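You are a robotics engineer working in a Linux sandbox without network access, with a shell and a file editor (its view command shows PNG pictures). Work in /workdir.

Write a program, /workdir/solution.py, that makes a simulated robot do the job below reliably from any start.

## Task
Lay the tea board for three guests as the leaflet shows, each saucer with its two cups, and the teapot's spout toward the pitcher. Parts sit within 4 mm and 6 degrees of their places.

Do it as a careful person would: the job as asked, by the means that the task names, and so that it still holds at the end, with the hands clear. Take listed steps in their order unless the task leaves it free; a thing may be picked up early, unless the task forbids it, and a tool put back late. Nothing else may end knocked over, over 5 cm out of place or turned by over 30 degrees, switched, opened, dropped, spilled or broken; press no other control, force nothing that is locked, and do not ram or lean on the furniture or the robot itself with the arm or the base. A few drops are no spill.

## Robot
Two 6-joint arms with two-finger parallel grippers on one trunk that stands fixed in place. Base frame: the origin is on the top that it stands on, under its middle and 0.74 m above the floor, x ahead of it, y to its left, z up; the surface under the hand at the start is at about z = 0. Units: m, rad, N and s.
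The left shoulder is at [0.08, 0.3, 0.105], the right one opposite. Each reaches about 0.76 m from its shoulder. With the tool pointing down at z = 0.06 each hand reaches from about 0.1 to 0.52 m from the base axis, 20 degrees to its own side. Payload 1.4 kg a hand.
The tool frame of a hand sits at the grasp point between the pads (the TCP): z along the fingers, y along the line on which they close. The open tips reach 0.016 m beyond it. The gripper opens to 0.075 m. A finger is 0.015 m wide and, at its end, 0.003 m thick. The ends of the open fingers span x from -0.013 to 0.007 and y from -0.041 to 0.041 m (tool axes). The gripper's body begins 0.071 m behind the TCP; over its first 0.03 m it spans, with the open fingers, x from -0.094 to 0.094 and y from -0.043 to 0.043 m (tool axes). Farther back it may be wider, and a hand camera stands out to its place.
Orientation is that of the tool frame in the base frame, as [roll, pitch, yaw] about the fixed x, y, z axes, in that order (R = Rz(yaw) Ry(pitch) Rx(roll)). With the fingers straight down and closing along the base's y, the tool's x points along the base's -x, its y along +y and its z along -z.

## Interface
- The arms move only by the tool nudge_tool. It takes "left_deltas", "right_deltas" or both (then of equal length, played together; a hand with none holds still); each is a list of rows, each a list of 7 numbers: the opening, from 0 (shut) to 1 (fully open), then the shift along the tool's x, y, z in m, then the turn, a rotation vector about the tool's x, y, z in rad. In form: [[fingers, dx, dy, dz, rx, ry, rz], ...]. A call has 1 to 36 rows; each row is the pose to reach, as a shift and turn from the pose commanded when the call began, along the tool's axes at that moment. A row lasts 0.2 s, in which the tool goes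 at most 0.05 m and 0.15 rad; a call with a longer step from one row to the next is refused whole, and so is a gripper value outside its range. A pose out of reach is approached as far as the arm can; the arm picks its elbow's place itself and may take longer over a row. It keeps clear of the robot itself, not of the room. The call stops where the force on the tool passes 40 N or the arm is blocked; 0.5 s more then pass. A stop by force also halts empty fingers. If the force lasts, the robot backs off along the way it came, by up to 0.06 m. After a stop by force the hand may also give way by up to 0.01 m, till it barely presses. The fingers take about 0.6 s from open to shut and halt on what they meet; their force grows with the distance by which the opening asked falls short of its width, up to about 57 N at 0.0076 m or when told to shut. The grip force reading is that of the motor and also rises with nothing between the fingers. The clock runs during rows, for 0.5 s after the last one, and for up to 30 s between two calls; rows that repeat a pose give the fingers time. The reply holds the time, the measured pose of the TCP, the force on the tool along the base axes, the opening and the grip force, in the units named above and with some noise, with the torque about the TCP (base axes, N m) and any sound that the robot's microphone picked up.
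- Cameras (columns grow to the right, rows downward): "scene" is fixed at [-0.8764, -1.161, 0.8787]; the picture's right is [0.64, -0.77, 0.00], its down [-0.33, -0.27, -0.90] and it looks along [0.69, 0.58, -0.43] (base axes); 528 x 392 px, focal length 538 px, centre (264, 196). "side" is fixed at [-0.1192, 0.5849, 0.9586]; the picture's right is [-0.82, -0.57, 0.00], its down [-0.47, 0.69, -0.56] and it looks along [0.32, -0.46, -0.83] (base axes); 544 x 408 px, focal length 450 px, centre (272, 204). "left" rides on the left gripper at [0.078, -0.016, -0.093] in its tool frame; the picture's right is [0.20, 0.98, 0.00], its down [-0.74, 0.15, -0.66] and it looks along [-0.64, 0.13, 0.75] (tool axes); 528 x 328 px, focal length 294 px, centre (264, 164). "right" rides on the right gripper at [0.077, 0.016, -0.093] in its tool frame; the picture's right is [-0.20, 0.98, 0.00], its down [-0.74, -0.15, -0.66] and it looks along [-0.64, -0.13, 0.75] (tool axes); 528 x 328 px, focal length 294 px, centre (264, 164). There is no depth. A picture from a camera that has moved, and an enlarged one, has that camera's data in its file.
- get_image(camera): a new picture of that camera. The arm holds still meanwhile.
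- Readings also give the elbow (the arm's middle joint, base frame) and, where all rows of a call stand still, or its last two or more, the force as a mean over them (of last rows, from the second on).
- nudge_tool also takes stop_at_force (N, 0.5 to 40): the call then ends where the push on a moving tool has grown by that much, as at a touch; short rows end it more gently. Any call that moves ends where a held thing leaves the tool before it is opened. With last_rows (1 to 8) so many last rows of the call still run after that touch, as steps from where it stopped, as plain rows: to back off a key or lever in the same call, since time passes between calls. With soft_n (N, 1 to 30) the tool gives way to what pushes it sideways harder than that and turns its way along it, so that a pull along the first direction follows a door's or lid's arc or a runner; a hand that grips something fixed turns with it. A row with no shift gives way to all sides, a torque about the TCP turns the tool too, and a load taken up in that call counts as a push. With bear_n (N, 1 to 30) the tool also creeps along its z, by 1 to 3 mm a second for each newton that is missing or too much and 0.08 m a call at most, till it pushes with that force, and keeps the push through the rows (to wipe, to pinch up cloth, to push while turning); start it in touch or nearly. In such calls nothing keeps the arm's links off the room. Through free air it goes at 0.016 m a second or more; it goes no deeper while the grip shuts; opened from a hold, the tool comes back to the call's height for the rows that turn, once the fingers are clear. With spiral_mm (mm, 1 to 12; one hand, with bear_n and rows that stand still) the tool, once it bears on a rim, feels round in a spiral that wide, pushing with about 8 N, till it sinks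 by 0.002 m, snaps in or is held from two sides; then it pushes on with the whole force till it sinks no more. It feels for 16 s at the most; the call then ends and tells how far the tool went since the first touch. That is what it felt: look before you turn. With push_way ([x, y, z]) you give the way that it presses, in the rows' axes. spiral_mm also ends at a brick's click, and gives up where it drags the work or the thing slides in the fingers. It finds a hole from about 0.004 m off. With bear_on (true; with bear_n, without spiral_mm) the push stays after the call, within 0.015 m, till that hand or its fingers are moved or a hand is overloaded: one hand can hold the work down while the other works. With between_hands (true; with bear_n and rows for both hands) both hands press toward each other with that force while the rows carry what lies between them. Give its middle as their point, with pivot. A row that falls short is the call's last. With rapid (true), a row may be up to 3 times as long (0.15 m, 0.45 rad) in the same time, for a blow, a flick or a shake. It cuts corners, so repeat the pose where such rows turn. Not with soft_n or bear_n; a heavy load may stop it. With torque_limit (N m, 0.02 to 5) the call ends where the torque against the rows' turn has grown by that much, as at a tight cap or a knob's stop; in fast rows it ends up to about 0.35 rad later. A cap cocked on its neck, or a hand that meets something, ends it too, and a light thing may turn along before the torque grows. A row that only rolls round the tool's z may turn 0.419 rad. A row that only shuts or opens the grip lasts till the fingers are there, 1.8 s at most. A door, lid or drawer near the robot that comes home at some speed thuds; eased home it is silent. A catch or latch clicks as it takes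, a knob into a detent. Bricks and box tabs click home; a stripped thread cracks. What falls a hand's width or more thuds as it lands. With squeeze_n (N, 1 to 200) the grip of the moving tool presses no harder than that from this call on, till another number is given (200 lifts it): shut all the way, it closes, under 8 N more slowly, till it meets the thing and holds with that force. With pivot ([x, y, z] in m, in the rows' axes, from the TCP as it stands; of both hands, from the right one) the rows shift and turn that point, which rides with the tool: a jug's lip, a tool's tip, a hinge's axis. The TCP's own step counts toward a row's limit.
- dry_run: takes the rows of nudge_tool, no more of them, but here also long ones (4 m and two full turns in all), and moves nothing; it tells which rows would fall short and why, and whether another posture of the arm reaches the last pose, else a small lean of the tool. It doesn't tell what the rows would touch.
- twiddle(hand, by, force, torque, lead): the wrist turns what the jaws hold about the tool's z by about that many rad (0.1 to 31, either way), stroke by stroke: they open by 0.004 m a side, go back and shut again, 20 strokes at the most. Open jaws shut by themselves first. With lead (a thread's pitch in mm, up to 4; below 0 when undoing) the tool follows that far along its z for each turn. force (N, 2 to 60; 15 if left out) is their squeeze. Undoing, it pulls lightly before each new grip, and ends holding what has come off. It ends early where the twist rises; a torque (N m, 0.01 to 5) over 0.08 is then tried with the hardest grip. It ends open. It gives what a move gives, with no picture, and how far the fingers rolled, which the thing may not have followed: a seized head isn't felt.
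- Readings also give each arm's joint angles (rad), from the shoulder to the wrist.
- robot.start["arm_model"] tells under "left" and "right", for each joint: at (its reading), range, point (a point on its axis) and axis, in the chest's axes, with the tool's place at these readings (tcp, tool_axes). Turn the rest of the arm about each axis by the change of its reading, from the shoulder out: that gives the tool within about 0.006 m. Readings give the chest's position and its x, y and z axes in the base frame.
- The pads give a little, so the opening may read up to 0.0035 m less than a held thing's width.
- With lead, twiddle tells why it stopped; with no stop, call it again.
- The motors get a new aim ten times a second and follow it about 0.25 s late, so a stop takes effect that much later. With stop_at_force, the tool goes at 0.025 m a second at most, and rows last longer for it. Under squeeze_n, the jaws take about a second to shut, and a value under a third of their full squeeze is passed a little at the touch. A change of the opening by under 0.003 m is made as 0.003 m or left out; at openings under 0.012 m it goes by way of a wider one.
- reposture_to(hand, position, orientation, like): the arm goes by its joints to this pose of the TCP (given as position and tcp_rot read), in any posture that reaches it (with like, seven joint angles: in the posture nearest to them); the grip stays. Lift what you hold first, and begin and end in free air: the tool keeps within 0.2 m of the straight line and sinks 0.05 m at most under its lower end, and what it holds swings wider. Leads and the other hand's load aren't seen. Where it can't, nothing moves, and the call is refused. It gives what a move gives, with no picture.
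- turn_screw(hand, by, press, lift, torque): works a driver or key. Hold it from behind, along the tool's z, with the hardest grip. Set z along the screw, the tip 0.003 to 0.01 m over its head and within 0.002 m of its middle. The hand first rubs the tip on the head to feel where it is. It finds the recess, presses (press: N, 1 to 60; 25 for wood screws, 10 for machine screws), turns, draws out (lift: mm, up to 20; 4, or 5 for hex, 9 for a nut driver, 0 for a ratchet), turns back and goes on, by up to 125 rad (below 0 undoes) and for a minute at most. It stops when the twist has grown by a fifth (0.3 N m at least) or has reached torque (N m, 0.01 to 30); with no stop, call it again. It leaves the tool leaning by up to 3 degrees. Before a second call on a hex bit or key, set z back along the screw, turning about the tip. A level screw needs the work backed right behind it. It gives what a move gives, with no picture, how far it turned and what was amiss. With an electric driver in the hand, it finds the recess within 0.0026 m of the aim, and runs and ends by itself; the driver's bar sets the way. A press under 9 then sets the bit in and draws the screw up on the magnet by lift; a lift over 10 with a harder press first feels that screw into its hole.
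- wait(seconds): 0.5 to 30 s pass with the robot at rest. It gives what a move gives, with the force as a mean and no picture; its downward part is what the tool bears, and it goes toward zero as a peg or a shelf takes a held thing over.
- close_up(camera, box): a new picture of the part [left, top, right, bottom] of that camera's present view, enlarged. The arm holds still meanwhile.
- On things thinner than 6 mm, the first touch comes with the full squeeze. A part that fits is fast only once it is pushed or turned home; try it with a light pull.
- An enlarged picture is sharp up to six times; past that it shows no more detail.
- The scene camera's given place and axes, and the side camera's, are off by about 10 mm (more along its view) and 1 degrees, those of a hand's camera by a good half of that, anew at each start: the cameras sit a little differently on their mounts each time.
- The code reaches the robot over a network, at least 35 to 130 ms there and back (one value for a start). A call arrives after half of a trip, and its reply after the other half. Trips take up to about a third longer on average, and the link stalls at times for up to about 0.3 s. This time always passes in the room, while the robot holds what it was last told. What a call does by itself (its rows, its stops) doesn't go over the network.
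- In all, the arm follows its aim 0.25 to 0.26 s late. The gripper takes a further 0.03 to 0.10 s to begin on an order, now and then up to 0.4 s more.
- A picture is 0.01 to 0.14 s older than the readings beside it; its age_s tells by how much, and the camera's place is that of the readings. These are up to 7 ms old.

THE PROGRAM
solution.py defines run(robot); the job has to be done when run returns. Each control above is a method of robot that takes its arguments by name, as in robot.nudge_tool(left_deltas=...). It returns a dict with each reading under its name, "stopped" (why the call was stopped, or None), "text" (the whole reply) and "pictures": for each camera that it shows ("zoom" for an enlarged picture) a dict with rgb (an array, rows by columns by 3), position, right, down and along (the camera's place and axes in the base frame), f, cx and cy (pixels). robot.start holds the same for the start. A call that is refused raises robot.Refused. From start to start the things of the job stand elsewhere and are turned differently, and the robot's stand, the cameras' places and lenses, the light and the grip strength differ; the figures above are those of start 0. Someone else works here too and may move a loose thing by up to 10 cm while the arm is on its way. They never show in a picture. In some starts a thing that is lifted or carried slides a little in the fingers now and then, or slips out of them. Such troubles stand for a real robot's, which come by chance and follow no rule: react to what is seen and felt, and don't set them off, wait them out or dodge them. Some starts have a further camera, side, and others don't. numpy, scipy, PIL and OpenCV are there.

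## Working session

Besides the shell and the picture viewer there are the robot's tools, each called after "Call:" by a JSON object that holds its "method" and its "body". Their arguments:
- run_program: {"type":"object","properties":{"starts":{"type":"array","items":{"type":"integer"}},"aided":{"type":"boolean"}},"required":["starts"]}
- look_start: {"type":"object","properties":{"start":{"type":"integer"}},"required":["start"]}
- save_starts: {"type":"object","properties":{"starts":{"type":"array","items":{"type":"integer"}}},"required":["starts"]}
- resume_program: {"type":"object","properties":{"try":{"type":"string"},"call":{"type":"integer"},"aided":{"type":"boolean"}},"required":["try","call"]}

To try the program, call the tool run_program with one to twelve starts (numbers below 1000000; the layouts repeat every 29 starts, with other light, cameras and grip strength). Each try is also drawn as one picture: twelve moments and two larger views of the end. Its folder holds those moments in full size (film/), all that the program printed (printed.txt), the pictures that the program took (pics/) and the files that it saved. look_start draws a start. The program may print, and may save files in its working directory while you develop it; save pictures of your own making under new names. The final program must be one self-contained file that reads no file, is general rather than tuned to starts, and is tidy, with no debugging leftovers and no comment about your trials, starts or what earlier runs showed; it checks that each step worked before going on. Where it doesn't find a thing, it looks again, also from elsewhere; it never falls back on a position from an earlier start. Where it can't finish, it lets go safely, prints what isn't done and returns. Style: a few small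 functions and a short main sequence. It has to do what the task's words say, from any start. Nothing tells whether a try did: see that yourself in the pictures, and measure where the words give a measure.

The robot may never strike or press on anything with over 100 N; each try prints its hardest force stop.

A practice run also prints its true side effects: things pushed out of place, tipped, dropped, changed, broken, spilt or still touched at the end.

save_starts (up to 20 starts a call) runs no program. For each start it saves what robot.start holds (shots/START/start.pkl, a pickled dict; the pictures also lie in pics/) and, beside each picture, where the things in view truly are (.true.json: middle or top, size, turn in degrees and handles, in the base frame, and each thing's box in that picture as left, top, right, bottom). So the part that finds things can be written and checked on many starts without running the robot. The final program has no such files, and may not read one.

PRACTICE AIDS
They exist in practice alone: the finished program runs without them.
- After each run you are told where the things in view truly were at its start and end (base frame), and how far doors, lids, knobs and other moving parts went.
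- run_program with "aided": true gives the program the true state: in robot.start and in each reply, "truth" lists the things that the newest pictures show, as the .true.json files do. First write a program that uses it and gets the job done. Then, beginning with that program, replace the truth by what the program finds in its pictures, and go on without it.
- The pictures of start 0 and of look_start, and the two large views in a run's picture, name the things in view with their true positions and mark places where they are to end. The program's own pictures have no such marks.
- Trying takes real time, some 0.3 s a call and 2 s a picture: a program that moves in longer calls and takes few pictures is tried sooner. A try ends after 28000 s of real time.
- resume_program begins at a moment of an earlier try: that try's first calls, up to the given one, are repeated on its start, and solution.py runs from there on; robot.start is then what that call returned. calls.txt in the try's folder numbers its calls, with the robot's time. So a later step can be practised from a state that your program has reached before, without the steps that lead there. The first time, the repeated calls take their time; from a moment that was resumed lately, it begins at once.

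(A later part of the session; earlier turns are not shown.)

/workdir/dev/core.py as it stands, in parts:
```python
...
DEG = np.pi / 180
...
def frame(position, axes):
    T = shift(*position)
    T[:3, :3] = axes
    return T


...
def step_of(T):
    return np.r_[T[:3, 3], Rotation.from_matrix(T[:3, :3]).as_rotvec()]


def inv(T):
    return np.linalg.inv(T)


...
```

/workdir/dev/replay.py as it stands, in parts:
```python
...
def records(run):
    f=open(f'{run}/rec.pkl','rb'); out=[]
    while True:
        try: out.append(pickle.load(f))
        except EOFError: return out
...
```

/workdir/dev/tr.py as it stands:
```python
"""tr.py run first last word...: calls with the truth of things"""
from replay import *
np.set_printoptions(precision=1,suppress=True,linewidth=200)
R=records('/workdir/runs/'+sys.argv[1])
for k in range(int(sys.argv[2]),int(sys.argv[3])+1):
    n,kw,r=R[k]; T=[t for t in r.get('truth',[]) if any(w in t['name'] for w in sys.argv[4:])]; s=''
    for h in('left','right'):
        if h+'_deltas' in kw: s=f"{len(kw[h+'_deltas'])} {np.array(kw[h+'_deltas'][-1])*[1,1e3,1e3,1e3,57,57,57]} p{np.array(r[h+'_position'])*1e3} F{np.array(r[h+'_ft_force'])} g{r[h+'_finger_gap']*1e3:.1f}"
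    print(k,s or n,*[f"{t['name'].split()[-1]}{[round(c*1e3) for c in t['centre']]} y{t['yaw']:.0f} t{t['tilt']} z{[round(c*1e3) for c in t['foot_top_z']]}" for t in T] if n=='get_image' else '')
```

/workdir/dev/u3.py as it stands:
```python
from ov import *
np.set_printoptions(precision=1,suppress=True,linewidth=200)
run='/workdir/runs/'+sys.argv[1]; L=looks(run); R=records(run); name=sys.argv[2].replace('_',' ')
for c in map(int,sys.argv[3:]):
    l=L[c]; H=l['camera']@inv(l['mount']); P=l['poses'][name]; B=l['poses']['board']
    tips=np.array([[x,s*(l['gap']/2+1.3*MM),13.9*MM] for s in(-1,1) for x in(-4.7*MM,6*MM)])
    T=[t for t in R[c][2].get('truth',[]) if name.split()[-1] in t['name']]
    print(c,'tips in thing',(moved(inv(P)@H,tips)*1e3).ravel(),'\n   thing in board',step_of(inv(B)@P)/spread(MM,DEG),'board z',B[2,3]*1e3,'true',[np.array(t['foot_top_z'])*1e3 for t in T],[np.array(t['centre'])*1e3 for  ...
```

Call:
{"method": "run_program", "body": {"starts": [3,5,7,11], "aided": true}}

```text
start 3: the program ran to its end; ended at 642 s after 415 calls; force stops 0; side effects: none; picture: runs/026_start3/film.png
truly, at the start (base frame, m): drip pan middle [0.108, 0.137, 0.015], turned -9.0 degrees; bamboo grate middle [0.531, -0.181, 0.009], turned 136.0 degrees; clay teapot middle [0.383, 0.012, 0.031], turned 5.0 degrees; teapot infuser middle [0.369, -0.2, 0.024], turned -72.0 degrees; clay lid middle [0.247, -0.064, 0.016], turned -76.0 degrees; sharing pitcher middle [0.54, 0.051, 0.033], turned 165.0 degrees; copper strainer middle [0.574, -0.06, 0.01], turned -67.0 degrees; tool block middle [0.164, 0.258, 0.025], turned 92.0 degrees; bamboo scoop middle [0.51, 0.421, 0.006], turned -5.0 degrees; pot brush middle [0.505, 0.223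, 0.006], turned 180.0 degrees; green oblong saucer middle [0.341, 0.596, 0.008], turned 95.0 degrees; green tasting cup middle [0.472, 0.792, 0.015], turned -3.0 degrees; green aroma cup middle [0.201, 0.502, 0.025], turned -98.0 degrees; white oblong saucer middle [0.443, 0.546, 0.008], turned 77.0 degrees; white tasting cup middle [0.164, 0.405, 0.015], turned 90.0 degrees; white aroma cup middle [0.507, 0.635, 0.025], turned -106.0 degrees
truly, at the end (base frame, m): drip pan middle [0.417, 0.324, 0.023], turned -91.0 degrees; bamboo grate middle [0.417, 0.324, 0.041], turned 89.0 degrees; clay teapot middle [0.417, 0.321, 0.076], turned -91.0 degrees; teapot infuser middle [0.418, 0.322, 0.092], turned -15.0 degrees; clay lid middle [0.418, 0.322, 0.125], turned 103.0 degrees; sharing pitcher middle [0.417, 0.183, 0.053], turned -90.0 degrees; copper strainer middle [0.418, 0.183, 0.089], turned -68.0 degrees; tool block middle [0.418, 0.44, 0.039], turned -91.0 degrees; bamboo scoop middle [0.435, 0.44, 0.093], turned -93.0 degrees; pot brush middle [0.36, 0.442, 0.056], turned -85.0 degrees; green oblong saucer middle [0.341, 0.596, 0.008], turned 95.0 degrees; green tasting cup middle [0.472, 0.792, 0.015], turned -3.0 degrees; green aroma cup middle [0.201, 0.502, 0.025], turned -98.0 degrees; white oblong saucer middle [0.443, 0.546, 0.008], turned 77.0 degrees; white tasting cup middle [0.164, 0.405, 0.015], turned 90.0 degrees; white aroma cup middle [0.507, 0.635, 0.025], turned -106.0 degrees
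Stopped: gave up on the brush: there is no room for the brush
Not in place: brush, green saucer, white saucer, blue saucer, green aroma cup, white aroma cup, blue aroma cup, green tasting cup, white tasting cup, blue tasting cup

start 5: the program ran to its end; ended at 127 s after 58 calls; force stops 0; side effects: none; picture: runs/026_start5/film.png
truly, at the start (base frame, m): drip pan middle [0.162, 0.045, 0.015], turned -80.0 degrees; bamboo grate middle [0.157, -0.123, 0.009], turned -39.0 degrees; clay teapot middle [0.469, -0.195, 0.031], turned -96.0 degrees; teapot infuser middle [0.439, -0.333, 0.024], turned 75.0 degrees; clay lid middle [0.299, -0.17, 0.016], turned 154.0 degrees; sharing pitcher middle [0.634, -0.162, 0.033], turned -20.0 degrees; copper strainer middle [0.321, -0.312, 0.01], turned 55.0 degrees; tool block middle [0.307, -0.414, 0.025], turned -136.0 degrees; bamboo scoop middle [0.507, 0.181, 0.006], turned -4.0 degrees; pot brush middle [0.503, -0.033, 0.006], turned -177.0 degrees; green oblong saucer middle [0.218, 0.263, 0.008], turned -95.0 degrees; green tasting cup middle [0.355, 0.486, 0.015], turned 83.0 degrees; green aroma cup middle [0.515, 0.297, 0.025], turned 98.0 degrees; white oblong saucer middle [0.653, 0.482, 0.008], turned 71.0 degrees; white tasting cup middle [0.155, 0.368, 0.015], turned -131.0 degrees; white aroma cup middle [0.433, 0.411, 0.025], turned -178.0 degrees
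truly, at the end (base frame, m): drip pan middle [0.085, 0.07, 0.015], turned -95.0 degrees; bamboo grate middle [0.157, -0.123, 0.009], turned -39.0 degrees; clay teapot middle [0.469, -0.195, 0.031], turned -96.0 degrees; teapot infuser middle [0.439, -0.333, 0.024], turned 75.0 degrees; clay lid middle [0.299, -0.17, 0.016], turned 154.0 degrees; sharing pitcher middle [0.634, -0.162, 0.033], turned -20.0 degrees; copper strainer middle [0.321, -0.312, 0.01], turned 55.0 degrees; tool block middle [0.307, -0.414, 0.025], turned -136.0 degrees; bamboo scoop middle [0.507, 0.181, 0.006], turned -4.0 degrees; pot brush middle [0.503, -0.033, 0.006], turned -177.0 degrees; green oblong saucer middle [0.218, 0.263, 0.008], turned -95.0 degrees; green tasting cup middle [0.355, 0.486, 0.015], turned 83.0 degrees; green aroma cup middle [0.515, 0.297, 0.025], turned 98.0 degrees; white oblong saucer middle [0.653, 0.482, 0.008], turned 71.0 degrees; white tasting cup middle [0.155, 0.368, 0.015], turned -131.0 degrees; white aroma cup middle [0.433, 0.411, 0.025], turned -178.0 degrees
Stopped: gave up on the pan: there is no clear way
Not in place: pan, grate, teapot, infuser, lid, pitcher, strainer, block, scoop, brush, green saucer, white saucer, blue saucer, green aroma cup, white aroma cup, blue aroma cup, green tasting cup, white tasting cup, blue tasting cup

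start 7: the program ran to its end; ended at 415 s after 262 calls; force stops 0; side effects: none; picture: runs/026_start7/film.png
truly, at the start (base frame, m): drip pan middle [0.17, -0.486, 0.015], turned -165.0 degrees; bamboo grate middle [0.335, -0.491, 0.009], turned 50.0 degrees; clay teapot middle [0.46, -0.506, 0.031], turned -87.0 degrees; teapot infuser middle [0.286, -0.698, 0.024], turned 30.0 degrees; clay lid middle [0.59, -0.589, 0.016], turned 107.0 degrees; sharing pitcher middle [0.545, -0.415, 0.033], turned -90.0 degrees; copper strainer middle [0.661, -0.469, 0.01], turned 163.0 degrees; tool block middle [0.382, -0.726, 0.025], turned -83.0 degrees; bamboo scoop middle [0.514, -0.042, 0.006], turned 6.0 degrees; pot brush middle [0.534, -0.28, 0.006], turned -159.0 degrees; green oblong saucer middle [0.33, 0.15, 0.008], turned -46.0 degrees; green tasting cup middle [0.457, 0.278, 0.015], turned 164.0 degrees; green aroma cup middle [0.344, 0.291, 0.025], turned 29.0 degrees; white oblong saucer middle [0.447, 0.11, 0.008], turned -114.0 degrees; white tasting cup middle [0.103, 0.007, 0.015], turned -67.0 degrees; white aroma cup middle [0.53, 0.25, 0.025], turned -87.0 degrees
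truly, at the end (base frame, m): drip pan middle [0.418, -0.176, 0.023], turned -90.0 degrees; bamboo grate middle [0.418, -0.176, 0.041], turned 90.0 degrees; clay teapot middle [0.418, -0.179, 0.076], turned -86.0 degrees; teapot infuser middle [0.419, -0.177, 0.092], turned 115.0 degrees; clay lid middle [0.419, -0.177, 0.125], turned 111.0 degrees; sharing pitcher middle [0.417, -0.319, 0.053], turned -90.0 degrees; copper strainer middle [0.417, -0.319, 0.089], turned 162.0 degrees; tool block middle [0.415, -0.06, 0.045], turned -93.0 degrees; bamboo scoop middle [0.445, -0.062, 0.094], turned -93.0 degrees; pot brush middle [0.534, -0.28, 0.006], turned -159.0 degrees; green oblong saucer middle [0.33, 0.15, 0.008], turned -46.0 degrees; green tasting cup middle [0.457, 0.278, 0.015], turned 164.0 degrees; green aroma cup middle [0.344, 0.291, 0.025], turned 29.0 degrees; white oblong saucer middle [0.447, 0.11, 0.008], turned -114.0 degrees; white tasting cup middle [0.103, 0.007, 0.015], turned -67.0 degrees; white aroma cup middle [0.53, 0.25, 0.025], turned -87.0 degrees
Stopped: gave up on the scoop: no hand can take it to its place
Not in place: scoop, brush, green saucer, white saucer, blue saucer, green aroma cup, white aroma cup, blue aroma cup, green tasting cup, white tasting cup, blue tasting cup

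start 11: the program ran to its end; ended at 159 s after 74 calls; force stops 0; side effects: none; picture: runs/026_start11/film.png
truly, at the start (base frame, m): drip pan middle [0.165, -0.429, 0.015], turned 68.0 degrees; bamboo grate middle [0.163, -0.251, 0.009], turned 91.0 degrees; clay teapot middle [0.462, -0.724, 0.031], turned -75.0 degrees; teapot infuser middle [0.248, -0.602, 0.024], turned -72.0 degrees; clay lid middle [0.524, -0.433, 0.016], turned -79.0 degrees; sharing pitcher middle [0.72, -0.533, 0.033], turned 104.0 degrees; copper strainer middle [0.607, -0.561, 0.01], turned -23.0 degrees; tool block middle [0.364, -0.514, 0.025], turned -128.0 degrees; bamboo scoop middle [0.549, -0.127, 0.006], turned 15.0 degrees; pot brush middle [0.501, -0.304, 0.006], turned -180.0 degrees; green oblong saucer middle [0.195, 0.022, 0.008], turned -147.0 degrees; green tasting cup middle [0.445, 0.034, 0.015], turned -83.0 degrees; green aroma cup middle [0.354, 0.221, 0.025], turned 117.0 degrees; white oblong saucer middle [0.624, 0.09, 0.008], turned -55.0 degrees; white tasting cup middle [0.124, 0.158, 0.015], turned 159.0 degrees; white aroma cup middle [0.528, 0.287, 0.025], turned 11.0 degrees
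truly, at the end (base frame, m): drip pan middle [0.417, -0.174, 0.023], turned 90.0 degrees; bamboo grate middle [0.165, -0.266, 0.009], turned 91.0 degrees; clay teapot middle [0.462, -0.724, 0.031], turned -75.0 degrees; teapot infuser middle [0.248, -0.602, 0.024], turned -72.0 degrees; clay lid middle [0.524, -0.433, 0.016], turned -79.0 degrees; sharing pitcher middle [0.72, -0.533, 0.033], turned 104.0 degrees; copper strainer middle [0.607, -0.561, 0.01], turned -23.0 degrees; tool block middle [0.364, -0.514, 0.025], turned -128.0 degrees; bamboo scoop middle [0.549, -0.127, 0.006], turned 15.0 degrees; pot brush middle [0.501, -0.304, 0.006], turned -180.0 degrees; green oblong saucer middle [0.195, 0.022, 0.008], turned -147.0 degrees; green tasting cup middle [0.445, 0.034, 0.015], turned -83.0 degrees; green aroma cup middle [0.354, 0.221, 0.025], turned 117.0 degrees; white oblong saucer middle [0.624, 0.09, 0.008], turned -55.0 degrees; white tasting cup middle [0.124, 0.158, 0.015], turned 159.0 degrees; white aroma cup middle [0.528, 0.287, 0.025], turned 11.0 degrees
Stopped: gave up on the grate: there is no clear way
Not in place: grate, teapot, infuser, lid, pitcher, strainer, block, scoop, brush, green saucer, white saucer, blue saucer, green aroma cup, white aroma cup, blue aroma cup, green tasting cup, white tasting cup, blue tasting cup
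```

```bash
cd /workdir/dev; cat > lg.sh <<'EOF'
#!/bin/bash
# lg.sh run [from-pattern] : the log without routine lines
sed -n "/${2:-.}/,\$p" /workdir/runs/$1/log.txt | grep -v "^      see" | grep -v " find " | grep -v "circle 2.2\|\] grasp\|\] lower\|\] release" | sed 's/  */ /g' | cut -c1-${3:-150} | awk '{k=$0; sub(/^\[[^]]*\]/,"",k); if (c[k]++<2) print}'
EOF
chmod +x lg.sh; for s in 3 5 7 11; do echo == $s; ./lg.sh 026_start$s; done
```

```text
== 3
[40 58s] PLAN pan 1.2 left tilt -5 -5 at [100.6 136.6 0. ] 
[60 114s] PLACED pan [ 0.4 -0. -0. -0. 0.1 -0.6]
[60 114s] PLAN grate 2.4 right tilt 15 15 at [ 521. -187.3 0. ] ('spot', array([169.7, 129.7]))
[78 144s] ASIDE grate 
[78 144s] PLAN grate 1.0 left tilt 15 15 at [170. 130.2 0.1] 
[101 186s] PUT grate [-0.3 0.4 2.1 -0.2 2.3 0.2]
[101 186s] PLAN grate 1.1 left tilt -7 -5 at [412.6 320.1 33.9] 
[119 211s] PLACED grate [-0.1 0.4 0.2 0.1 0.3 -0. ]
[119 211s] PLAN teapot 1.5 left tilt -15 -15 at [374. 7.1 -0. ] 
[140 245s] PLACED teapot [ 0.9 -0.2 0. 0.1 0.4 -0.9]
[142 252s] PLAN infuser 1.2 left tilt 35 35 at [ 358. -203.6 -0. ] 
[162 281s] PLACED infuser [ 0.3 0.3 0.1 0. -0.1 0.1]
[162 281s] PLAN lid 1.1 left tilt -30 -30 at [237. -65.8 -0.1] 
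[181 312s] PLACED lid [ 0.2 0.4 0.1 0.2 -0.1 0.2]
[181 312s] PLAN pitcher 1.0 left tilt 30 30 at [532.6 45.8 0. ] 
[198 336s] PLACED pitcher [-0.2 0. -0.1 0. 0. -0.7]
[198 336s] PLAN strainer 1.2 left tilt 40 40 at [564.9 -66. 0. ] 
[216 359s] PLACED strainer [ 0.2 -0.3 0. -0. 0.1 0. ]
[216 359s] PLAN block 4.8 left tilt -10 -10 at [156.8 258.4 0.2] ('spot', array([169.7, 129.7]))
[230 379s] ASIDE block 
[230 379s] PLAN block 1.4 left tilt 25 25 at [169.4 128.9 0. ] 
[249 410s] circle 3.5 [ 0.8 -0.3 3.4] [-3.8 -0.9 -0.5 -0.4 0.1 -0.4] F [-0.9 0.3 7.9]
[253 417s] circle 3.5 [-1.4 0.2 3.5] [-0.5 0.1 2.1 0.1 0.1 0.1] F [-0.8 0.2 12. ]
[257 420s] PUT block [ 1. -0.1 5.5 -0.8 -9.3 0. ]
[257 420s] PLAN block 1.8 left tilt 59 50 at [413.3 436.7 19.8] 
[276 445s] circle 3.5 [5.4 0.1 6.8] [ 3.9 0. 6.2 0.2 -2.3 -0.8] F [-3.9 -0.4 4.1]
[280 448s] PUT block [ 4.7 0.6 5.6 -0.5 -11. -2.5]
[280 448s] PLAN block 2.0 left tilt 11 0 at [416.9 437.5 19.9] 
[299 470s] PLACED block [-0.9 0. -0. 0.1 -0. -0.2]
[299 470s] PLAN scoop 3.0 left tilt -20 70 at [498.6 348. 5.6] 
[314 494s] circle 3.5 [3.1 0.3 3.8] [ 2.4 1.6 3.3 1.1 -1.6 -0.8] F [2.2 1. 2.6]
[315 496s] circle 5.0 [2.4 1.6 3.3] [-1.2 -0.5 -1.1 0.3 -0.8 -0.7] F [1.7 1. 0.8]
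[323 507s] PLACED scoop [-0.2 -0.3 0.3 0. -0.1 1.1]
[323 507s] PLAN brush 2.9 left tilt 0 0 at [498.2 283.6 5.7] ('spot', array([140.8, 91.3]))
[337 531s] ASIDE brush 
[337 531s] PLAN brush 1.8 left tilt -30 60 at [140.3 91.7 6. ] 
[353 556s] circle 3.5 [3.5 1.5 3.9] [ 2. 1.2 3.8 1.1 -1.8 -0.3] F [3. 0.6 1.6]
[354 558s] circle 5.0 [2. 1.2 3.8] [ 2.3 0.4 3.8 1.1 -2.1 -0.3] F [2.3 1.6 0.2]
[355 559s] blocked [ 2.9 -1. 39.8 1. -2.6 -0.3] F [-1.1 0.1 2.1] gap 11.5
[363 569s] circle 3.5 [2.2 0.4 3.1] [ 2. 1. 2.9 0.6 -1.5 -0.5] F [2.9 2.5 0. ]
[364 572s] circle 5.0 [2. 1. 2.9] [ 1.4 -0.7 2.5 0.5 -1.6 -0.5] F [2.7 2.7 0.3]
[365 573s] blocked [ 2. -1.9 39. 0.4 -1.9 -0.6] F [-0.7 -0.8 0.3] gap 11.5
[373 583s] circle 3.5 [2.8 1.9 4.3] [ 2.1 2.2 4.2 1. -1.3 0. ] F [1.8 0.5 1.1]
[374 586s] circle 5.0 [2.1 2.2 4.2] [ 2.3 -0.1 4.1 1.2 -1.7 -0. ] F [2.6 1.5 1.3]
[375 586s] blocked [ 3. 1.4 41. 1.5 -1.8 0.2] F [2. 0.2 0.5] gap 11.5
[386 599s] circle 3.5 [2.7 1.4 4. ] [ 2.1 0.9 4. 1. -1.3 -0. ] F [2.1 0.7 2.6]
[387 601s] circle 5.0 [2.1 0.9 4. ] [ 1.1 0.5 4. 1.1 -1.4 -0. ] F [2.9 0.3 1. ]
[388 602s] blocked [ 0.3 -0.2 41. 1.4 -1.6 -0.1] F [-0.7 -0.9 -1.4] gap 11.5
[397 613s] circle 3.5 [2.6 1.7 4.8] [ 2.7 1.6 4.8 0.7 -1.5 0. ] F [2.9 1.8 0.6]
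[398 616s] circle 5.0 [2.7 1.6 4.8] [ 1.5 0.5 4.6 0.8 -1.7 -0.1] F [2.8 1.6 0.8]
[399 617s] blocked [ 3.1 -0.3 42.1 0.9 -1.9 0. ] F [ 0.1 -1.2 -2.3] gap 11.5
[407 627s] circle 3.5 [3. 1.7 3.9] [ 1.5 0.2 3.9 0.9 -1.5 -0.6] F [ 1.8 1.7 -0.1]
[408 629s] circle 5.0 [1.5 0.2 3.9] [ 1.9 0.4 3.7 0.7 -1.5 -0.3] F [3.5 0.9 0.7]
[409 630s] blocked [ 1. 0.8 39.9 0.7 -1.7 -0.5] F [ 0.7 -0.7 -1.1] gap 11.5
[410 631s] TROUBLE brush the brush does not go into its seat
[410 631s] TROUBLE brush there is no room for the brush
[410 631s] TROUBLE brush there is no room for the brush
[411 634s] STOP stopped in row 3 (left hand): the force on the tool changed by as much as was asked; the commanded pose now lies on the row's line, as
[414 637s] ASIDE brush 
[415 642s] END real 882 cpu 72
== 5
[40 60s] PLAN pan 1.2 left tilt 10 10 at [155.2 42. -0. ] 
[45 98s] TROUBLE pan the pan is not where it was
[45 98s] PLAN pan 1.4 left tilt 20 20 at [99.4 56.4 0. ] 
[53 108s] TROUBLE pan there is no clear way
[53 108s] TROUBLE pan there is no clear way
[54 118s] STOP stopped in row 2 (left hand): the force on the tool changed by as much as was asked; the commanded pose now lies on the row's line, as 
[57 121s] ASIDE pan 
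[58 127s] END real 162 cpu 41
== 7
[40 59s] PLAN pan 1.0 right tilt 10 10 at [ 172.1 -489.1 0.1] 
[59 111s] PLACED pan [ 0.8 0.4 0.2 -0.2 0. 0. ]
[59 111s] PLAN grate 1.3 right tilt -10 -10 at [ 337.5 -493. 0. ] 
[79 142s] circle 3.5 [-0.5 3. 3.2] [ 0.8 0.2 -0.7 0.5 -0.1 0.1] F [4.9 0.3 0.8]
[84 147s] PLACED grate [-0.1 -0. 0.1 -0.1 0.3 0. ]
[84 147s] PLAN teapot 1.4 right tilt 25 25 at [ 461.3 -504.8 -0.1] 
[104 173s] PLACED teapot [ 0.1 0.1 -0.1 -0.3 -0. -0.4]
[104 173s] PLAN infuser 0.8 right tilt 20 20 at [ 290.5 -701.9 -0. ] 
[124 202s] PLACED infuser [ 0.5 0.2 0. 0.1 -0. 0.1]
[124 202s] PLAN lid 1.8 right tilt 45 44 at [ 593.8 -589.8 0. ] 
[142 225s] PLACED lid [-0.3 0.3 -0.1 0. -0.1 -0.3]
[142 225s] PLAN pitcher 0.9 right tilt 25 25 at [ 549.7 -413.5 -0.1] 
[160 248s] PLACED pitcher [ 0.1 -0. -0.1 0.1 -0.2 0.1]
[160 248s] PLAN none strainer [np.float64(inf), np.float64(0.22706484953739256)] [ 664.4 -467.6 -0. ]
[160 248s] DRAG strainer 1.0314850601075678 [-46. -38.6]
[173 268s] PLAN strainer 1.1 right tilt 35 35 at [ 623.2 -497.4 -0. ] 
[193 292s] PLACED strainer [-0.2 -0.4 -0. -0.1 0.1 -0.4]
[193 292s] PLAN block 1.3 right tilt 35 35 at [ 388.1 -729.2 -0.1] 
[211 321s] circle 3.5 [2.2 0.7 2.9] [ 2.8 0.8 2.1 0.1 -0.9 -0.1] F [3.3 1.7 3.1]
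[215 328s] circle 3.5 [ 4.5 -0.5 6.2] [ 4.9 0.9 5.7 -0.2 -2.2 -0.8] F [ 0.2 -0.8 8.8]
[219 331s] PLACED block [ 0.4 0.5 -0. 0.1 0. -1. ]
[219 331s] PLAN scoop 3.2 left tilt 40 40 at [ 521. -108.7 5.8] ('spot', array([338.9, 342.1]))
[235 362s] ASIDE scoop 
[235 362s] PLAN scoop 2.0 left tilt -30 60 at [339.2 342. 6.1] 
[257 400s] circle 3.5 [ 3.9 -1.1 6.4] [ 2.7 -2.3 6.1 -1.3 -2. 0.6] F [ 2.4 -3.1 4.9]
[261 404s] PUT scoop [ -1.2 0.2 1.2 -0.3 -10.9 0.8]
[261 404s] PLAN none scoop [np.float64(inf), np.float64(0.3933557825987895)] [435.9 -58.8 25.3]
[261 404s] TROUBLE scoop no hand can take it to its place
[261 404s] PLAN none scoop [np.float64(inf), np.float64(0.3933557825987895)] [435.9 -58.8 25.3]
[261 404s] TROUBLE scoop no hand can take it to its place
[262 415s] END real 610 cpu 62
== 11
[40 59s] PLAN pan 1.3 right tilt -5 -5 at [ 154.5 -431. 0. ] 
[59 114s] PLACED pan [-0.9 -0. -0.1 -0.3 -0.1 0.2]
[59 114s] PLAN grate 2.0 left tilt 45 45 at [ 154.1 -252.8 -0. ] 
[68 134s] TROUBLE grate there is no clear way
[68 134s] TROUBLE grate there is no clear way
[69 147s] STOP stopped in row 3 (left hand): the force on the tool changed by as much as was asked; the commanded pose now lies on the row's line, as 
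[72 149s] ASIDE grate 
[74 159s] END real 192 cpu 43
```

```bash
cd /workdir/dev; sed -n '/\[193 292s\] PLAN/,/PLACED block/p' ../runs/026_start7/log.txt | cut -c1-260;  python tr.py 026_start7 199 219 block | cut -c1-150; python u3.py 026_start7 block 204 206 219
```

```text
[193 292s] PLAN block 1.3 right tilt 35 35 at [ 388.1 -729.2   -0.1] 
      see block:210/0.80/1.0/2<W2.5:0.77/17[-3.8 -2.2 -0.1  0.3  0.5 -0.6]>
      see block:241/0.86/1.0/2
[199 299s] grasp [-0.5  1.  -0.4  0.3 -0.1  0.2]
      see board:260/0.89/0.7/4 teapot:172/0.82/0.9/9 scoop:120/0.86/0.7/4 pan:78/0.82/0.0/8 grate:326/0.76/0.5/4 block:195/0.81/1.0/2 infuser:78/0.85/0.2/9<W2.5:0.78/6[-2.6 -9.2 -0.  -0.5  0.1 -0.6]>
      see board:233/0.88/0.7/17 teapot:158/0.84/1.0/7 scoop:125/0.84/0.7/3 pan:117/0.95/0.0/1<W2.5:0.51/9[-1.5 -1.2 -0.5  0.2  0.  -0.5]> grate:314/0.76/0.5/5 block:195/0.85/1.0/2 infuser:58/0.85/0.1/1
[208 314s] lower [ 0.5  0.5 14.1  0.1 -0.1  0.1] F [1.7 2.1 0. ] gap 29.0
[210 318s]    circle 2.2 [1.8 0.7 3.2] [ 2.2  0.7  2.9  0.1 -0.8 -0.1] F [-2.9 -2.7  1.3]
[211 321s]    circle 3.5 [2.2 0.7 2.9] [ 2.8  0.8  2.1  0.1 -0.9 -0.1] F [3.3 1.7 3.1]
[214 326s]    circle 2.2 [ 3.2 -1.1  6.2] [ 4.5 -0.5  6.2 -0.5 -1.7 -0.6] F [-1.3 -0.2  8.8]
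[215 328s]    circle 3.5 [ 4.5 -0.5  6.2] [ 4.9  0.9  5.7 -0.2 -2.2 -0.8] F [ 0.2 -0.8  8.8]
[216 329s] release [ 9.1  1.4  6.1 -0.4 -3.5 -1. ] F [-1.8 -3.7 -0.3] gap 29.0
      see board:225/0.89/0.7/6 teapot:208/0.83/0.9/1 pan:121/0.96/0.0/7 grate:325/0.81/0.5/6 block:197/0.59/1.0/5 infuser:67/0.87/0.1/1<W2.5:0.78/4[-2.5  2.2  0.3 -0.3 -0.2  0.5]> lid:116/0.75/0.7/4
[219 331s] PLACED block [ 0.4  0.5 -0.   0.1  0.  -1. ]
199 4 [ 0.6  1.7 -1.  25.1 -0.2  0.6 -0.1] p[ 366.5 -722.    51.6] F[-2.9  4.3 -1.6] g45.1
200 2 [0. 0. 0. 0. 0. 0. 0.] p[ 367.1 -722.8   51. ] F[ 3.1 -4.4  3. ] g29.0
201 2 [  0.   -8.6  -0.1 -12.3   0.    0.    0. ] p[ 366.7 -722.8   64.9] F[-1.8  4.3 -2.8] g29.0
202 27 [  0.  -53.2 657.2  43.3   4.7  -0.4   4.5] p[396.3 -64.7  88.9] F[0.1 1.  0.7] g29.0
203 get_image block[410, -61, 67] y-90 t1 z[41, 92]
204 2 [ 0.   8.1  1.3  8.9  0.6 -0.9  0. ] p[395.6 -63.3  77.1] F[0.5 1.2 0.9] g29.0
205 get_image block[411, -62, 55] y-90 t0 z[30, 80]
206 2 [ 0.  -2.2  1.8  2.6 -0.1  0.1 -0. ] p[398.4 -62.4  75.4] F[-1.3 -2.5 -1.8] g29.0
207 1 [ 0.  -1.   0.7 -0.3 -0.3 -0.1 -0.1] p[399.7 -61.2  76.1] F[0.2 1.2 0.2] g29.0
208 1 [ 0.   0.3 -0.7 -0.3 -0.1  0.2 -0.3] p[399.7 -61.6  76.2] F[1.7 2.1 0. ] g29.0
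209 2 [ 0.   4.7 -0.4  5.9  0.1  0.1  0. ] p[400.7 -61.5  71.6] F[-2.2 -3.3 -1.1] g29.1
210 10 [ 0.   1.3 -0.3  0.3 -0.   0.  -0. ] p[401.1 -61.6  71.1] F[-2.9 -2.7  1.3] g29.0
211 10 [ 0.   1.5 -0.3  0.2 -0.   0.  -0. ] p[401.7 -61.6  70.3] F[3.3 1.7 3.1] g29.0
212 1 [ 0.  -6.1  1.4 -1.6  0.  -0.9  0.2] p[402.2 -61.4  72.9] F[-2.  -3.2 -1.7] g29.0
213 3 [ 0.   7.3  0.1  9.9  0.  -0.  -0. ] p[404.5 -62.1  66.3] F[-0.6 -1.   8.1] g29.0
214 10 [ 0.   1.9  0.5 -0.1  0.  -0.  -0. ] p[405.5 -61.4  66. ] F[-1.3 -0.2  8.8] g29.0
215 10 [ 0.   2.4  0.3 -0.5  0.  -0.  -0. ] p[405.6 -60.2  65.3] F[ 0.2 -0.8  8.8] g29.0
216 1 [  0.  -10.2   0.5  -2.3   0.7  -2.2   0.5] p[406.2 -60.7  66.6] F[-1.8 -3.7 -0.3] g29.0
217 2 [0.6 0.  0.  0.  0.  0.  0. ] p[405.7 -60.4  66.7] F[-1.  -2.1 -0.6] g44.0
218 4 [  0.6   2.5  -0.3 -55.6   0.   -0.    0. ] p[370.1 -57.1 107.5] F[-0.9 -1.7 -3.3] g44.0
219 get_image block[417, -60, 45] y-92 t11 z[14, 76]Traceback (most recent call last):
  File "/workdir/dev/u3.py", line 5, in <module>
    l=L[c]; H=l['camera']@inv(l['mount']); P=l['poses'][name]; B=l['poses']['board']
      ~^^^
KeyError: 204
```

```bash
cd /workdir/dev; python u3.py 026_start7 block 203 205 219; python tr.py 026_start7 203 205 pan grate teapot | cut -c1-250;  python ov.py 026_start7 205 205r 219 219r
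```

```text
203 tips in thing [ -8.  -15.7  41.2 -16.7 -15.8  35.   -8.1  15.9  41.  -16.8  15.8  34.8] 
   thing in board [ 42.8 139.2  40.6   0.5   0.9   0.4] board z 0.4268927846772357 true [array([41., 92.])] [array([410., -61.,  67.])]
205 tips in thing [ -7.4 -15.8  41.  -16.2 -15.9  34.8  -7.5  15.8  40.8 -16.3  15.7  34.6] 
   thing in board [ 38.7 138.   28.8  -0.1  -0.1  -0.1] board z 0.44854901330477953 true [array([30., 80.])] [array([411., -62.,  55.])]
219 tips in thing [-40.  -20.2  86.6 -48.4 -20.3  80.  -40.2  26.4  86.1 -48.6  26.3  79.4] 
   thing in board [ 42.4 140.5  14.    0.1   0.   -1. ] board z 0.4512925208092603 true [array([14., 76.])] [array([417., -60.,  45.])]
203 get_image pan[418, -176, 23] y-90 t0 z[8, 38] grate[418, -176, 41] y90 t0 z[32, 50] teapot[418, -179, 76] y-86 t0 z[45, 106] infuser[419, -177, 92] y115 t0 z[68, 116]
204 2 [ 0.   8.1  1.3  8.9  0.6 -0.9  0. ] p[395.6 -63.3  77.1] F[0.5 1.2 0.9] g29.0
205 get_image pan[418, -176, 23] y-90 t0 z[8, 38] grate[418, -176, 41] y90 t0 z[32, 50] teapot[418, -179, 76] y-86 t0 z[45, 106] infuser[419, -177, 92] y115 t0 z[68, 116]
```

View /workdir/dev/a.png

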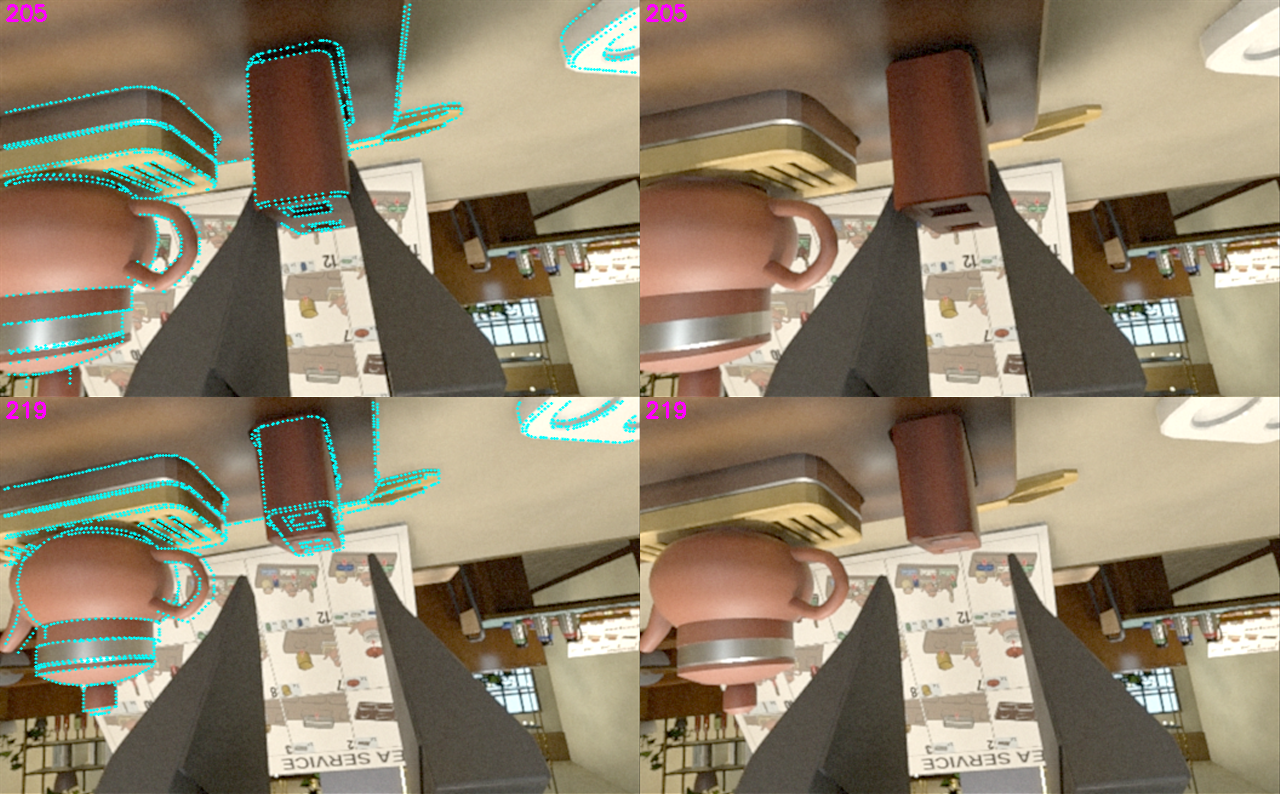

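```bash
cd /workdir/dev; python - <<'EOF'
from replay import *
np.set_printoptions(precision=2,suppress=True,linewidth=200)
R=records('/workdir/runs/026_start7'); d=[]
for k in range(41,len(R)):
    if R[k][0]=='get_image':
        h=R[k][1]['camera']; d.append(np.linalg.norm(np.array(R[k][2][h+'_position'])-R[k-1][2][h+'_position'])*1e3)
print(np.percentile(d,[50,90,100]))
print(R[205][2]['truth'][0]); print(R[205][2].keys())
EOF
sed -n 30,60p replay.py
```

```text
    run=os.path.abspath(sys.argv[1]); m=module(run+'/solution.py'); stub=Stub(run); f=open(run+'/looks.pkl','wb'); look=m.Job.look
    def dumped(job,arm,*a,**k):
        out=look(job,arm,*a,**k); pickle.dump(dict(call=stub.k,side=arm.side,q=arm.q,gap=arm.gap,mount=arm.camera.local,camera=arm.camera.pose,hue=arm.table_hue,load=arm.load and arm.load.name,poses={t.name:t.pose for t in job.world.known()},seen={t.name:v for t,v in out[1].items()}),f); return out
    m.Job.look=dumped; m.note=lambda *a:None
    try: m.plain_run(stub)
    except Done: passTraceback (most recent call last):
  File "<stdin>", line 6, in <module>
KeyError: 'right_position'
```

```bash
cd /workdir/dev; python - <<'EOF'
from replay import *
from core import *
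np.set_printoptions(precision=2,suppress=True,linewidth=200)
R=records('/workdir/runs/026_start7'); d=[]
rd=lambda r,h:frame(r[h+'_position'],Rotation.from_euler('xyz',r[h+'_tcp_rot']).as_matrix())
cam=lambda p:frame(p['position'],Rotation.from_matrix(np.transpose([p['right'],p['down'],p['along']])).as_matrix())
for k in range(41,len(R)):
    if R[k][0]=='get_image':
        h=R[k][1]['camera']; M=inv(rd(R[0][2],h))@cam(R[0][2]['pictures'][h])
        s=step_of(inv(rd(R[k-1][2],h))@cam(R[k][2]['pictures'][h])@inv(M)); d.append([np.linalg.norm(s[:3])*1e3,np.linalg.norm(s[3:])/DEG])
print(np.percentile(d,[50,90,100],axis=0))
print(R[205][2]['truth'][0]); print(R[205][2].keys(),R[205][2]['pictures']); print(R[204][2])
EOF
```

```text
[[0.6  0.07]
 [1.14 0.12]
 [2.61 0.14]]
{'name': 'drip pan', 'centre': [0.418, -0.176, 0.023], 'size': [0.124, 0.058, 0.03], 'yaw': -90.0, 'tilt': 0, 'foot_top_z': [0.008, 0.038]}
dict_keys(['stopped', 'text', 'taken', 'truth', 'pictures']) {'right': {'position': array([ 0.28, -0.04,  0.11]), 'right': array([0.23, 0.97, 0.13]), 'down': array([ 0.24, -0.18,  0.95]), 'along': array([ 0.94, -0.18, -0.27]), 'f': 294.5, 'cx': 264.0, 'cy': 164.0, 'age_s': 0.049}}
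{'stopped': None, 'text': "time: 311.3\nleft_position: [-0.0122, 0.6169, 0.2583]\nleft_tcp_rot: [2.923, -0.691, 3.058]\nleft_ft_force: [-0.4, 0.1, 0.2]\nleft_torque: [0.03, -0.01, 0.02]\nleft_finger_gap: 0.0\nleft_gripper_force: 42.2\nleft_joint angles: [-1.346, -0.003, 0.0, 1.578, 1.401, 2.274, -1.569]\nleft_elbow: [0.064, 0.3188, 0.3691]\nright_position: [0.3956, -0.0633, 0.0771]\nright_tcp_rot: [3.126, 0.59, 3.073]\nright_ft_force: [0.5, 1.2, 0.9]\nright_torque: [-0.04, 0.09, 0.03]\nright_finger_gap: 0.029\nright_gripper_force: 16.4\nright_joint angles: [0.705, 0.26, 0.0, 1.768, 0.656, 1.957, 0.677]\nright_elbow: [0.1269, -0.243, 0.3601]\nright joints allow a turn about the tool's z of: [1.396, -2.793]\nchest position: [-0.0, 0.0001, 0.105]\nchest axes: [[1.0, 0.0, 0.0], [0.0, 1.0, 0.0], [0.0, 0.0, 1.0]]", 'time': 311.3, 'left_position': [-0.0122, 0.6169, 0.2583], 'left_tcp_rot': [2.923, -0.691, 3.058], 'left_ft_force': [-0.4, 0.1, 0.2], 'left_torque': [0.03, -0.01, 0.02], 'left_finger_gap': 0.0, 'left_gripper_force': 42.2, 'left_joint angles': [-1.346, -0.003, 0.0, 1.578, 1.401, 2.274, -1.569], 'left_elbow': [0.064, 0.3188, 0.3691], 'right_position': [0.3956, -0.0633, 0.0771], 'right_tcp_rot': [3.126, 0.59, 3.073], 'right_ft_force': [0.5, 1.2, 0.9], 'right_torque': [-0.04, 0.09, 0.03], 'right_finger_gap': 0.029, 'right_gripper_force': 16.4, 'right_joint angles': [0.705, 0.26, 0.0, 1.768, 0.656, 1.957, 0.677], 'right_elbow': [0.1269, -0.243, 0.3601], "right joints allow a turn about the tool's z of": [1.396, -2.793], 'chest position': [-0.0, 0.0001, 0.105], 'chest axes': [[1.0, 0.0, 0.0], [0.0, 1.0, 0.0], [0.0, 0.0, 1.0]], 'truth': [{'name': 'drip pan', 'centre': [0.418, -0.176, 0.023], 'size': [0.124, 0.058, 0.03], 'yaw': -90.0, 'tilt': 0, 'foot_top_z': [0.008, 0.038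]}, {'name': 'bamboo grate', 'centre': [0.418, -0.176, 0.041], 'size': [0.124, 0.058, 0.018], 'yaw': 90.0, 'tilt': 0, 'foot_top_z': [0.032, 0.05]}, {'name': 'clay teapot', 'centre': [0.418, -0.179, 0.076], 'size': [0.137, 0.075, 0.061], 'yaw': -86.0, 'tilt': 0, 'foot_top_z': [0.045, 0.106]}, {'name': 'teapot infuser', 'centre': [0.419, -0.177, 0.092], 'size': [0.052, 0.052, 0.048], 'yaw': 115.0, 'tilt': 0, 'foot_top_z': [0.068, 0.116]}, {'name': 'clay lid', 'centre': [0.419, -0.177, 0.125], 'size': [0.052, 0.052, 0.032], 'yaw': 111.0, 'tilt': 0, 'foot_top_z': [0.109, 0.141]}, {'name': 'sharing pitcher', 'centre': [0.417, -0.319, 0.053], 'size': [0.057, 0.057, 0.066], 'yaw': -90.0, 'tilt': 0, 'foot_top_z': [0.02, 0.086]}, {'name': 'copper strainer', 'centre': [0.417, -0.319, 0.089], 'size': [0.058, 0.058, 0.019], 'yaw': 162.0, 'tilt': 0, 'foot_top_z': [0.079, 0.098]}, {'name': 'tool block', 'centre': [0.411, -0.062, 0.055], 'size': [0.03, 0.066, 0.05], 'yaw': -90.0, 'tilt': 0, 'foot_top_z': [0.03, 0.08]}, {'name': 'bamboo scoop', 'centre': [0.514, -0.042, 0.006], 'size': [0.022, 0.012, 0.138], 'yaw': 6.0, 'tilt': 90, 'foot_top_z': [0.0, 0.012]}, {'name': 'pot brush', 'centre': [0.534, -0.28, 0.006], 'size': [0.012, 0.012, 0.13], 'yaw': -159.0, 'tilt': 90, 'foot_top_z': [0.0, 0.012]}, {'name': 'green oblong saucer', 'centre': [0.33, 0.15, 0.008], 'size': [0.098, 0.05, 0.015], 'yaw': -46.0, 'tilt': 0, 'foot_top_z': [0.0, 0.015]}, {'name': 'green tasting cup', 'centre': [0.457, 0.278, 0.015], 'size': [0.047, 0.045, 0.03], 'yaw': 164.0, 'tilt': 0, 'foot_top_z': [0.0, 0.03]}, {'name': 'green aroma cup', 'centre': [0.344, 0.291, 0.025], 'size': [0.032, 0.03, 0.05], 'yaw': 29.0, 'tilt': 0, 'foot_top_z': [0.0, 0.05]}, {'name': 'white oblong saucer', 'centre': [0.447, 0.11, 0.008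], 'size': [0.098, 0.05, 0.015], 'yaw': -114.0, 'tilt': 0, 'foot_top_z': [0.0, 0.015]}, {'name': 'white tasting cup', 'centre': [0.103, 0.007, 0.015], 'size': [0.047, 0.045, 0.03], 'yaw': -67.0, 'tilt': 0, 'foot_top_z': [0.0, 0.03]}, {'name': 'white aroma cup', 'centre': [0.53, 0.25, 0.025], 'size': [0.032, 0.03, 0.05], 'yaw': -87.0, 'tilt': 0, 'foot_top_z': [0.0, 0.05]}], 'pictures': {}}
```

```bash
cd /workdir/dev; python - <<'EOF'
from replay import *
from core import *
np.set_printoptions(precision=6,suppress=True,linewidth=200)
R=records('/workdir/runs/026_start7'); d=[]
rd=lambda r,h:frame(r[h+'_position'],Rotation.from_euler('xyz',r[h+'_tcp_rot']).as_matrix())
cam=lambda p:frame(p['position'],Rotation.from_matrix(np.transpose([p['right'],p['down'],p['along']])).as_matrix())
print(R[205][2]['pictures'])
np.set_printoptions(precision=1)
for k in range(41,130):
    if R[k][0]=='get_image':
        h=R[k][1]['camera']; M=inv(rd(R[0][2],h))@cam(R[0][2]['pictures'][h])
        H=cam(R[k][2]['pictures'][h])@inv(M); print(k,(H-rd(R[k-1][2],h))[:3,3]*1e3, R[k][2]['pictures'][h]['age_s'], np.array(R[k-1][1][h+'_deltas'][-1][1:4])*1e3)
# idle arm: does its reading drift?
print([np.round(np.array(R[k][2]['left_position'])*1e3,1).tolist() for k in range(50,60) if R[k][0]!='get_image'])
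EOF
```

```text
{'right': {'position': array([ 0.2808, -0.041 ,  0.1113]), 'right': array([0.2252, 0.9662, 0.1257]), 'down': array([ 0.2383, -0.1796,  0.9545]), 'along': array([ 0.9447, -0.185 , -0.2706]), 'f': 294.5, 'cx': 264.0, 'cy': 164.0, 'age_s': 0.049}}
42 [ 0.4  0.1 -0. ] 0.048 [-217.7  119.6   10.6]
44 [0.4 0.2 0.1] 0.029 [-10.6  -1.   32.2]
49 [ 0.4 -0.2 -0. ] 0.029 [-320.3  228.2   27.7]
51 [ 0.1 -0.4  0.1] 0.033 [ 2.8  0.9 16.7]
59 [ 0.2 -0.3  0.4] 0.047 [ 11.2  -0.4 -59.6]
62 [0.9 0.3 0.1] 0.027 [-34.2  14.5  17.4]
64 [0.8 0.2 0.2] 0.024 [-11.1   0.3  35.8]
69 [0.7 0.1 0.2] 0.026 [ 283.4 -157.3   13. ]
71 [0.9 0.2 0.1] 0.027 [-0.3  0.1 14.9]
84 [0.7 0.1 0.3] 0.026 [ 18.7   0.5 -59.6]
86 [-0.1 -0.   0.1] 0.03 [-330.9   19.2  -63.3]
89 [ 0.2 -0.1  0.1] 0.02 [-3.6  1.5 34.9]
94 [-0.1  0.2  0. ] 0.034 [-47.2 327.3 -21.5]
96 [-0.1  0.2 -0.1] 0.036 [ 3.  -2.3 11.2]
104 [ 0.1  0.  -0.2] 0.019 [  6.3  -0.  -58. ]
106 [0.6 0.4 0.2] 0.041 [ 197.6 -452.4  -48.9]
108 [0.7 0.5 0.1] 0.048 [-4.   1.3 38.5]
113 [0.1 0.1 0.1] 0.018 [ 418.1  227.2 -260. ]
115 [0.3 0.5 0. ] 0.036 [ 1.5 -0.  13.3]
124 [0.1 0.3 0.6] 0.033 [  9.3   0.3 -59.2]
126 [-0.1  0.3  0.1] 0.044 [ -46.3 -426.1  104.4]
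128 [ 0.   0.3 -0.4] 0.028 [ 0.2  0.7 37.9]
[[-12.1, 617.1, 258.2], [-12.1, 617.1, 258.2], [-12.1, 617.1, 258.2], [-12.1, 617.1, 258.2], [-12.1, 617.1, 258.2], [-12.1, 617.0, 258.2], [-12.1, 617.0, 258.2], [-12.1, 617.0, 258.2]]
```

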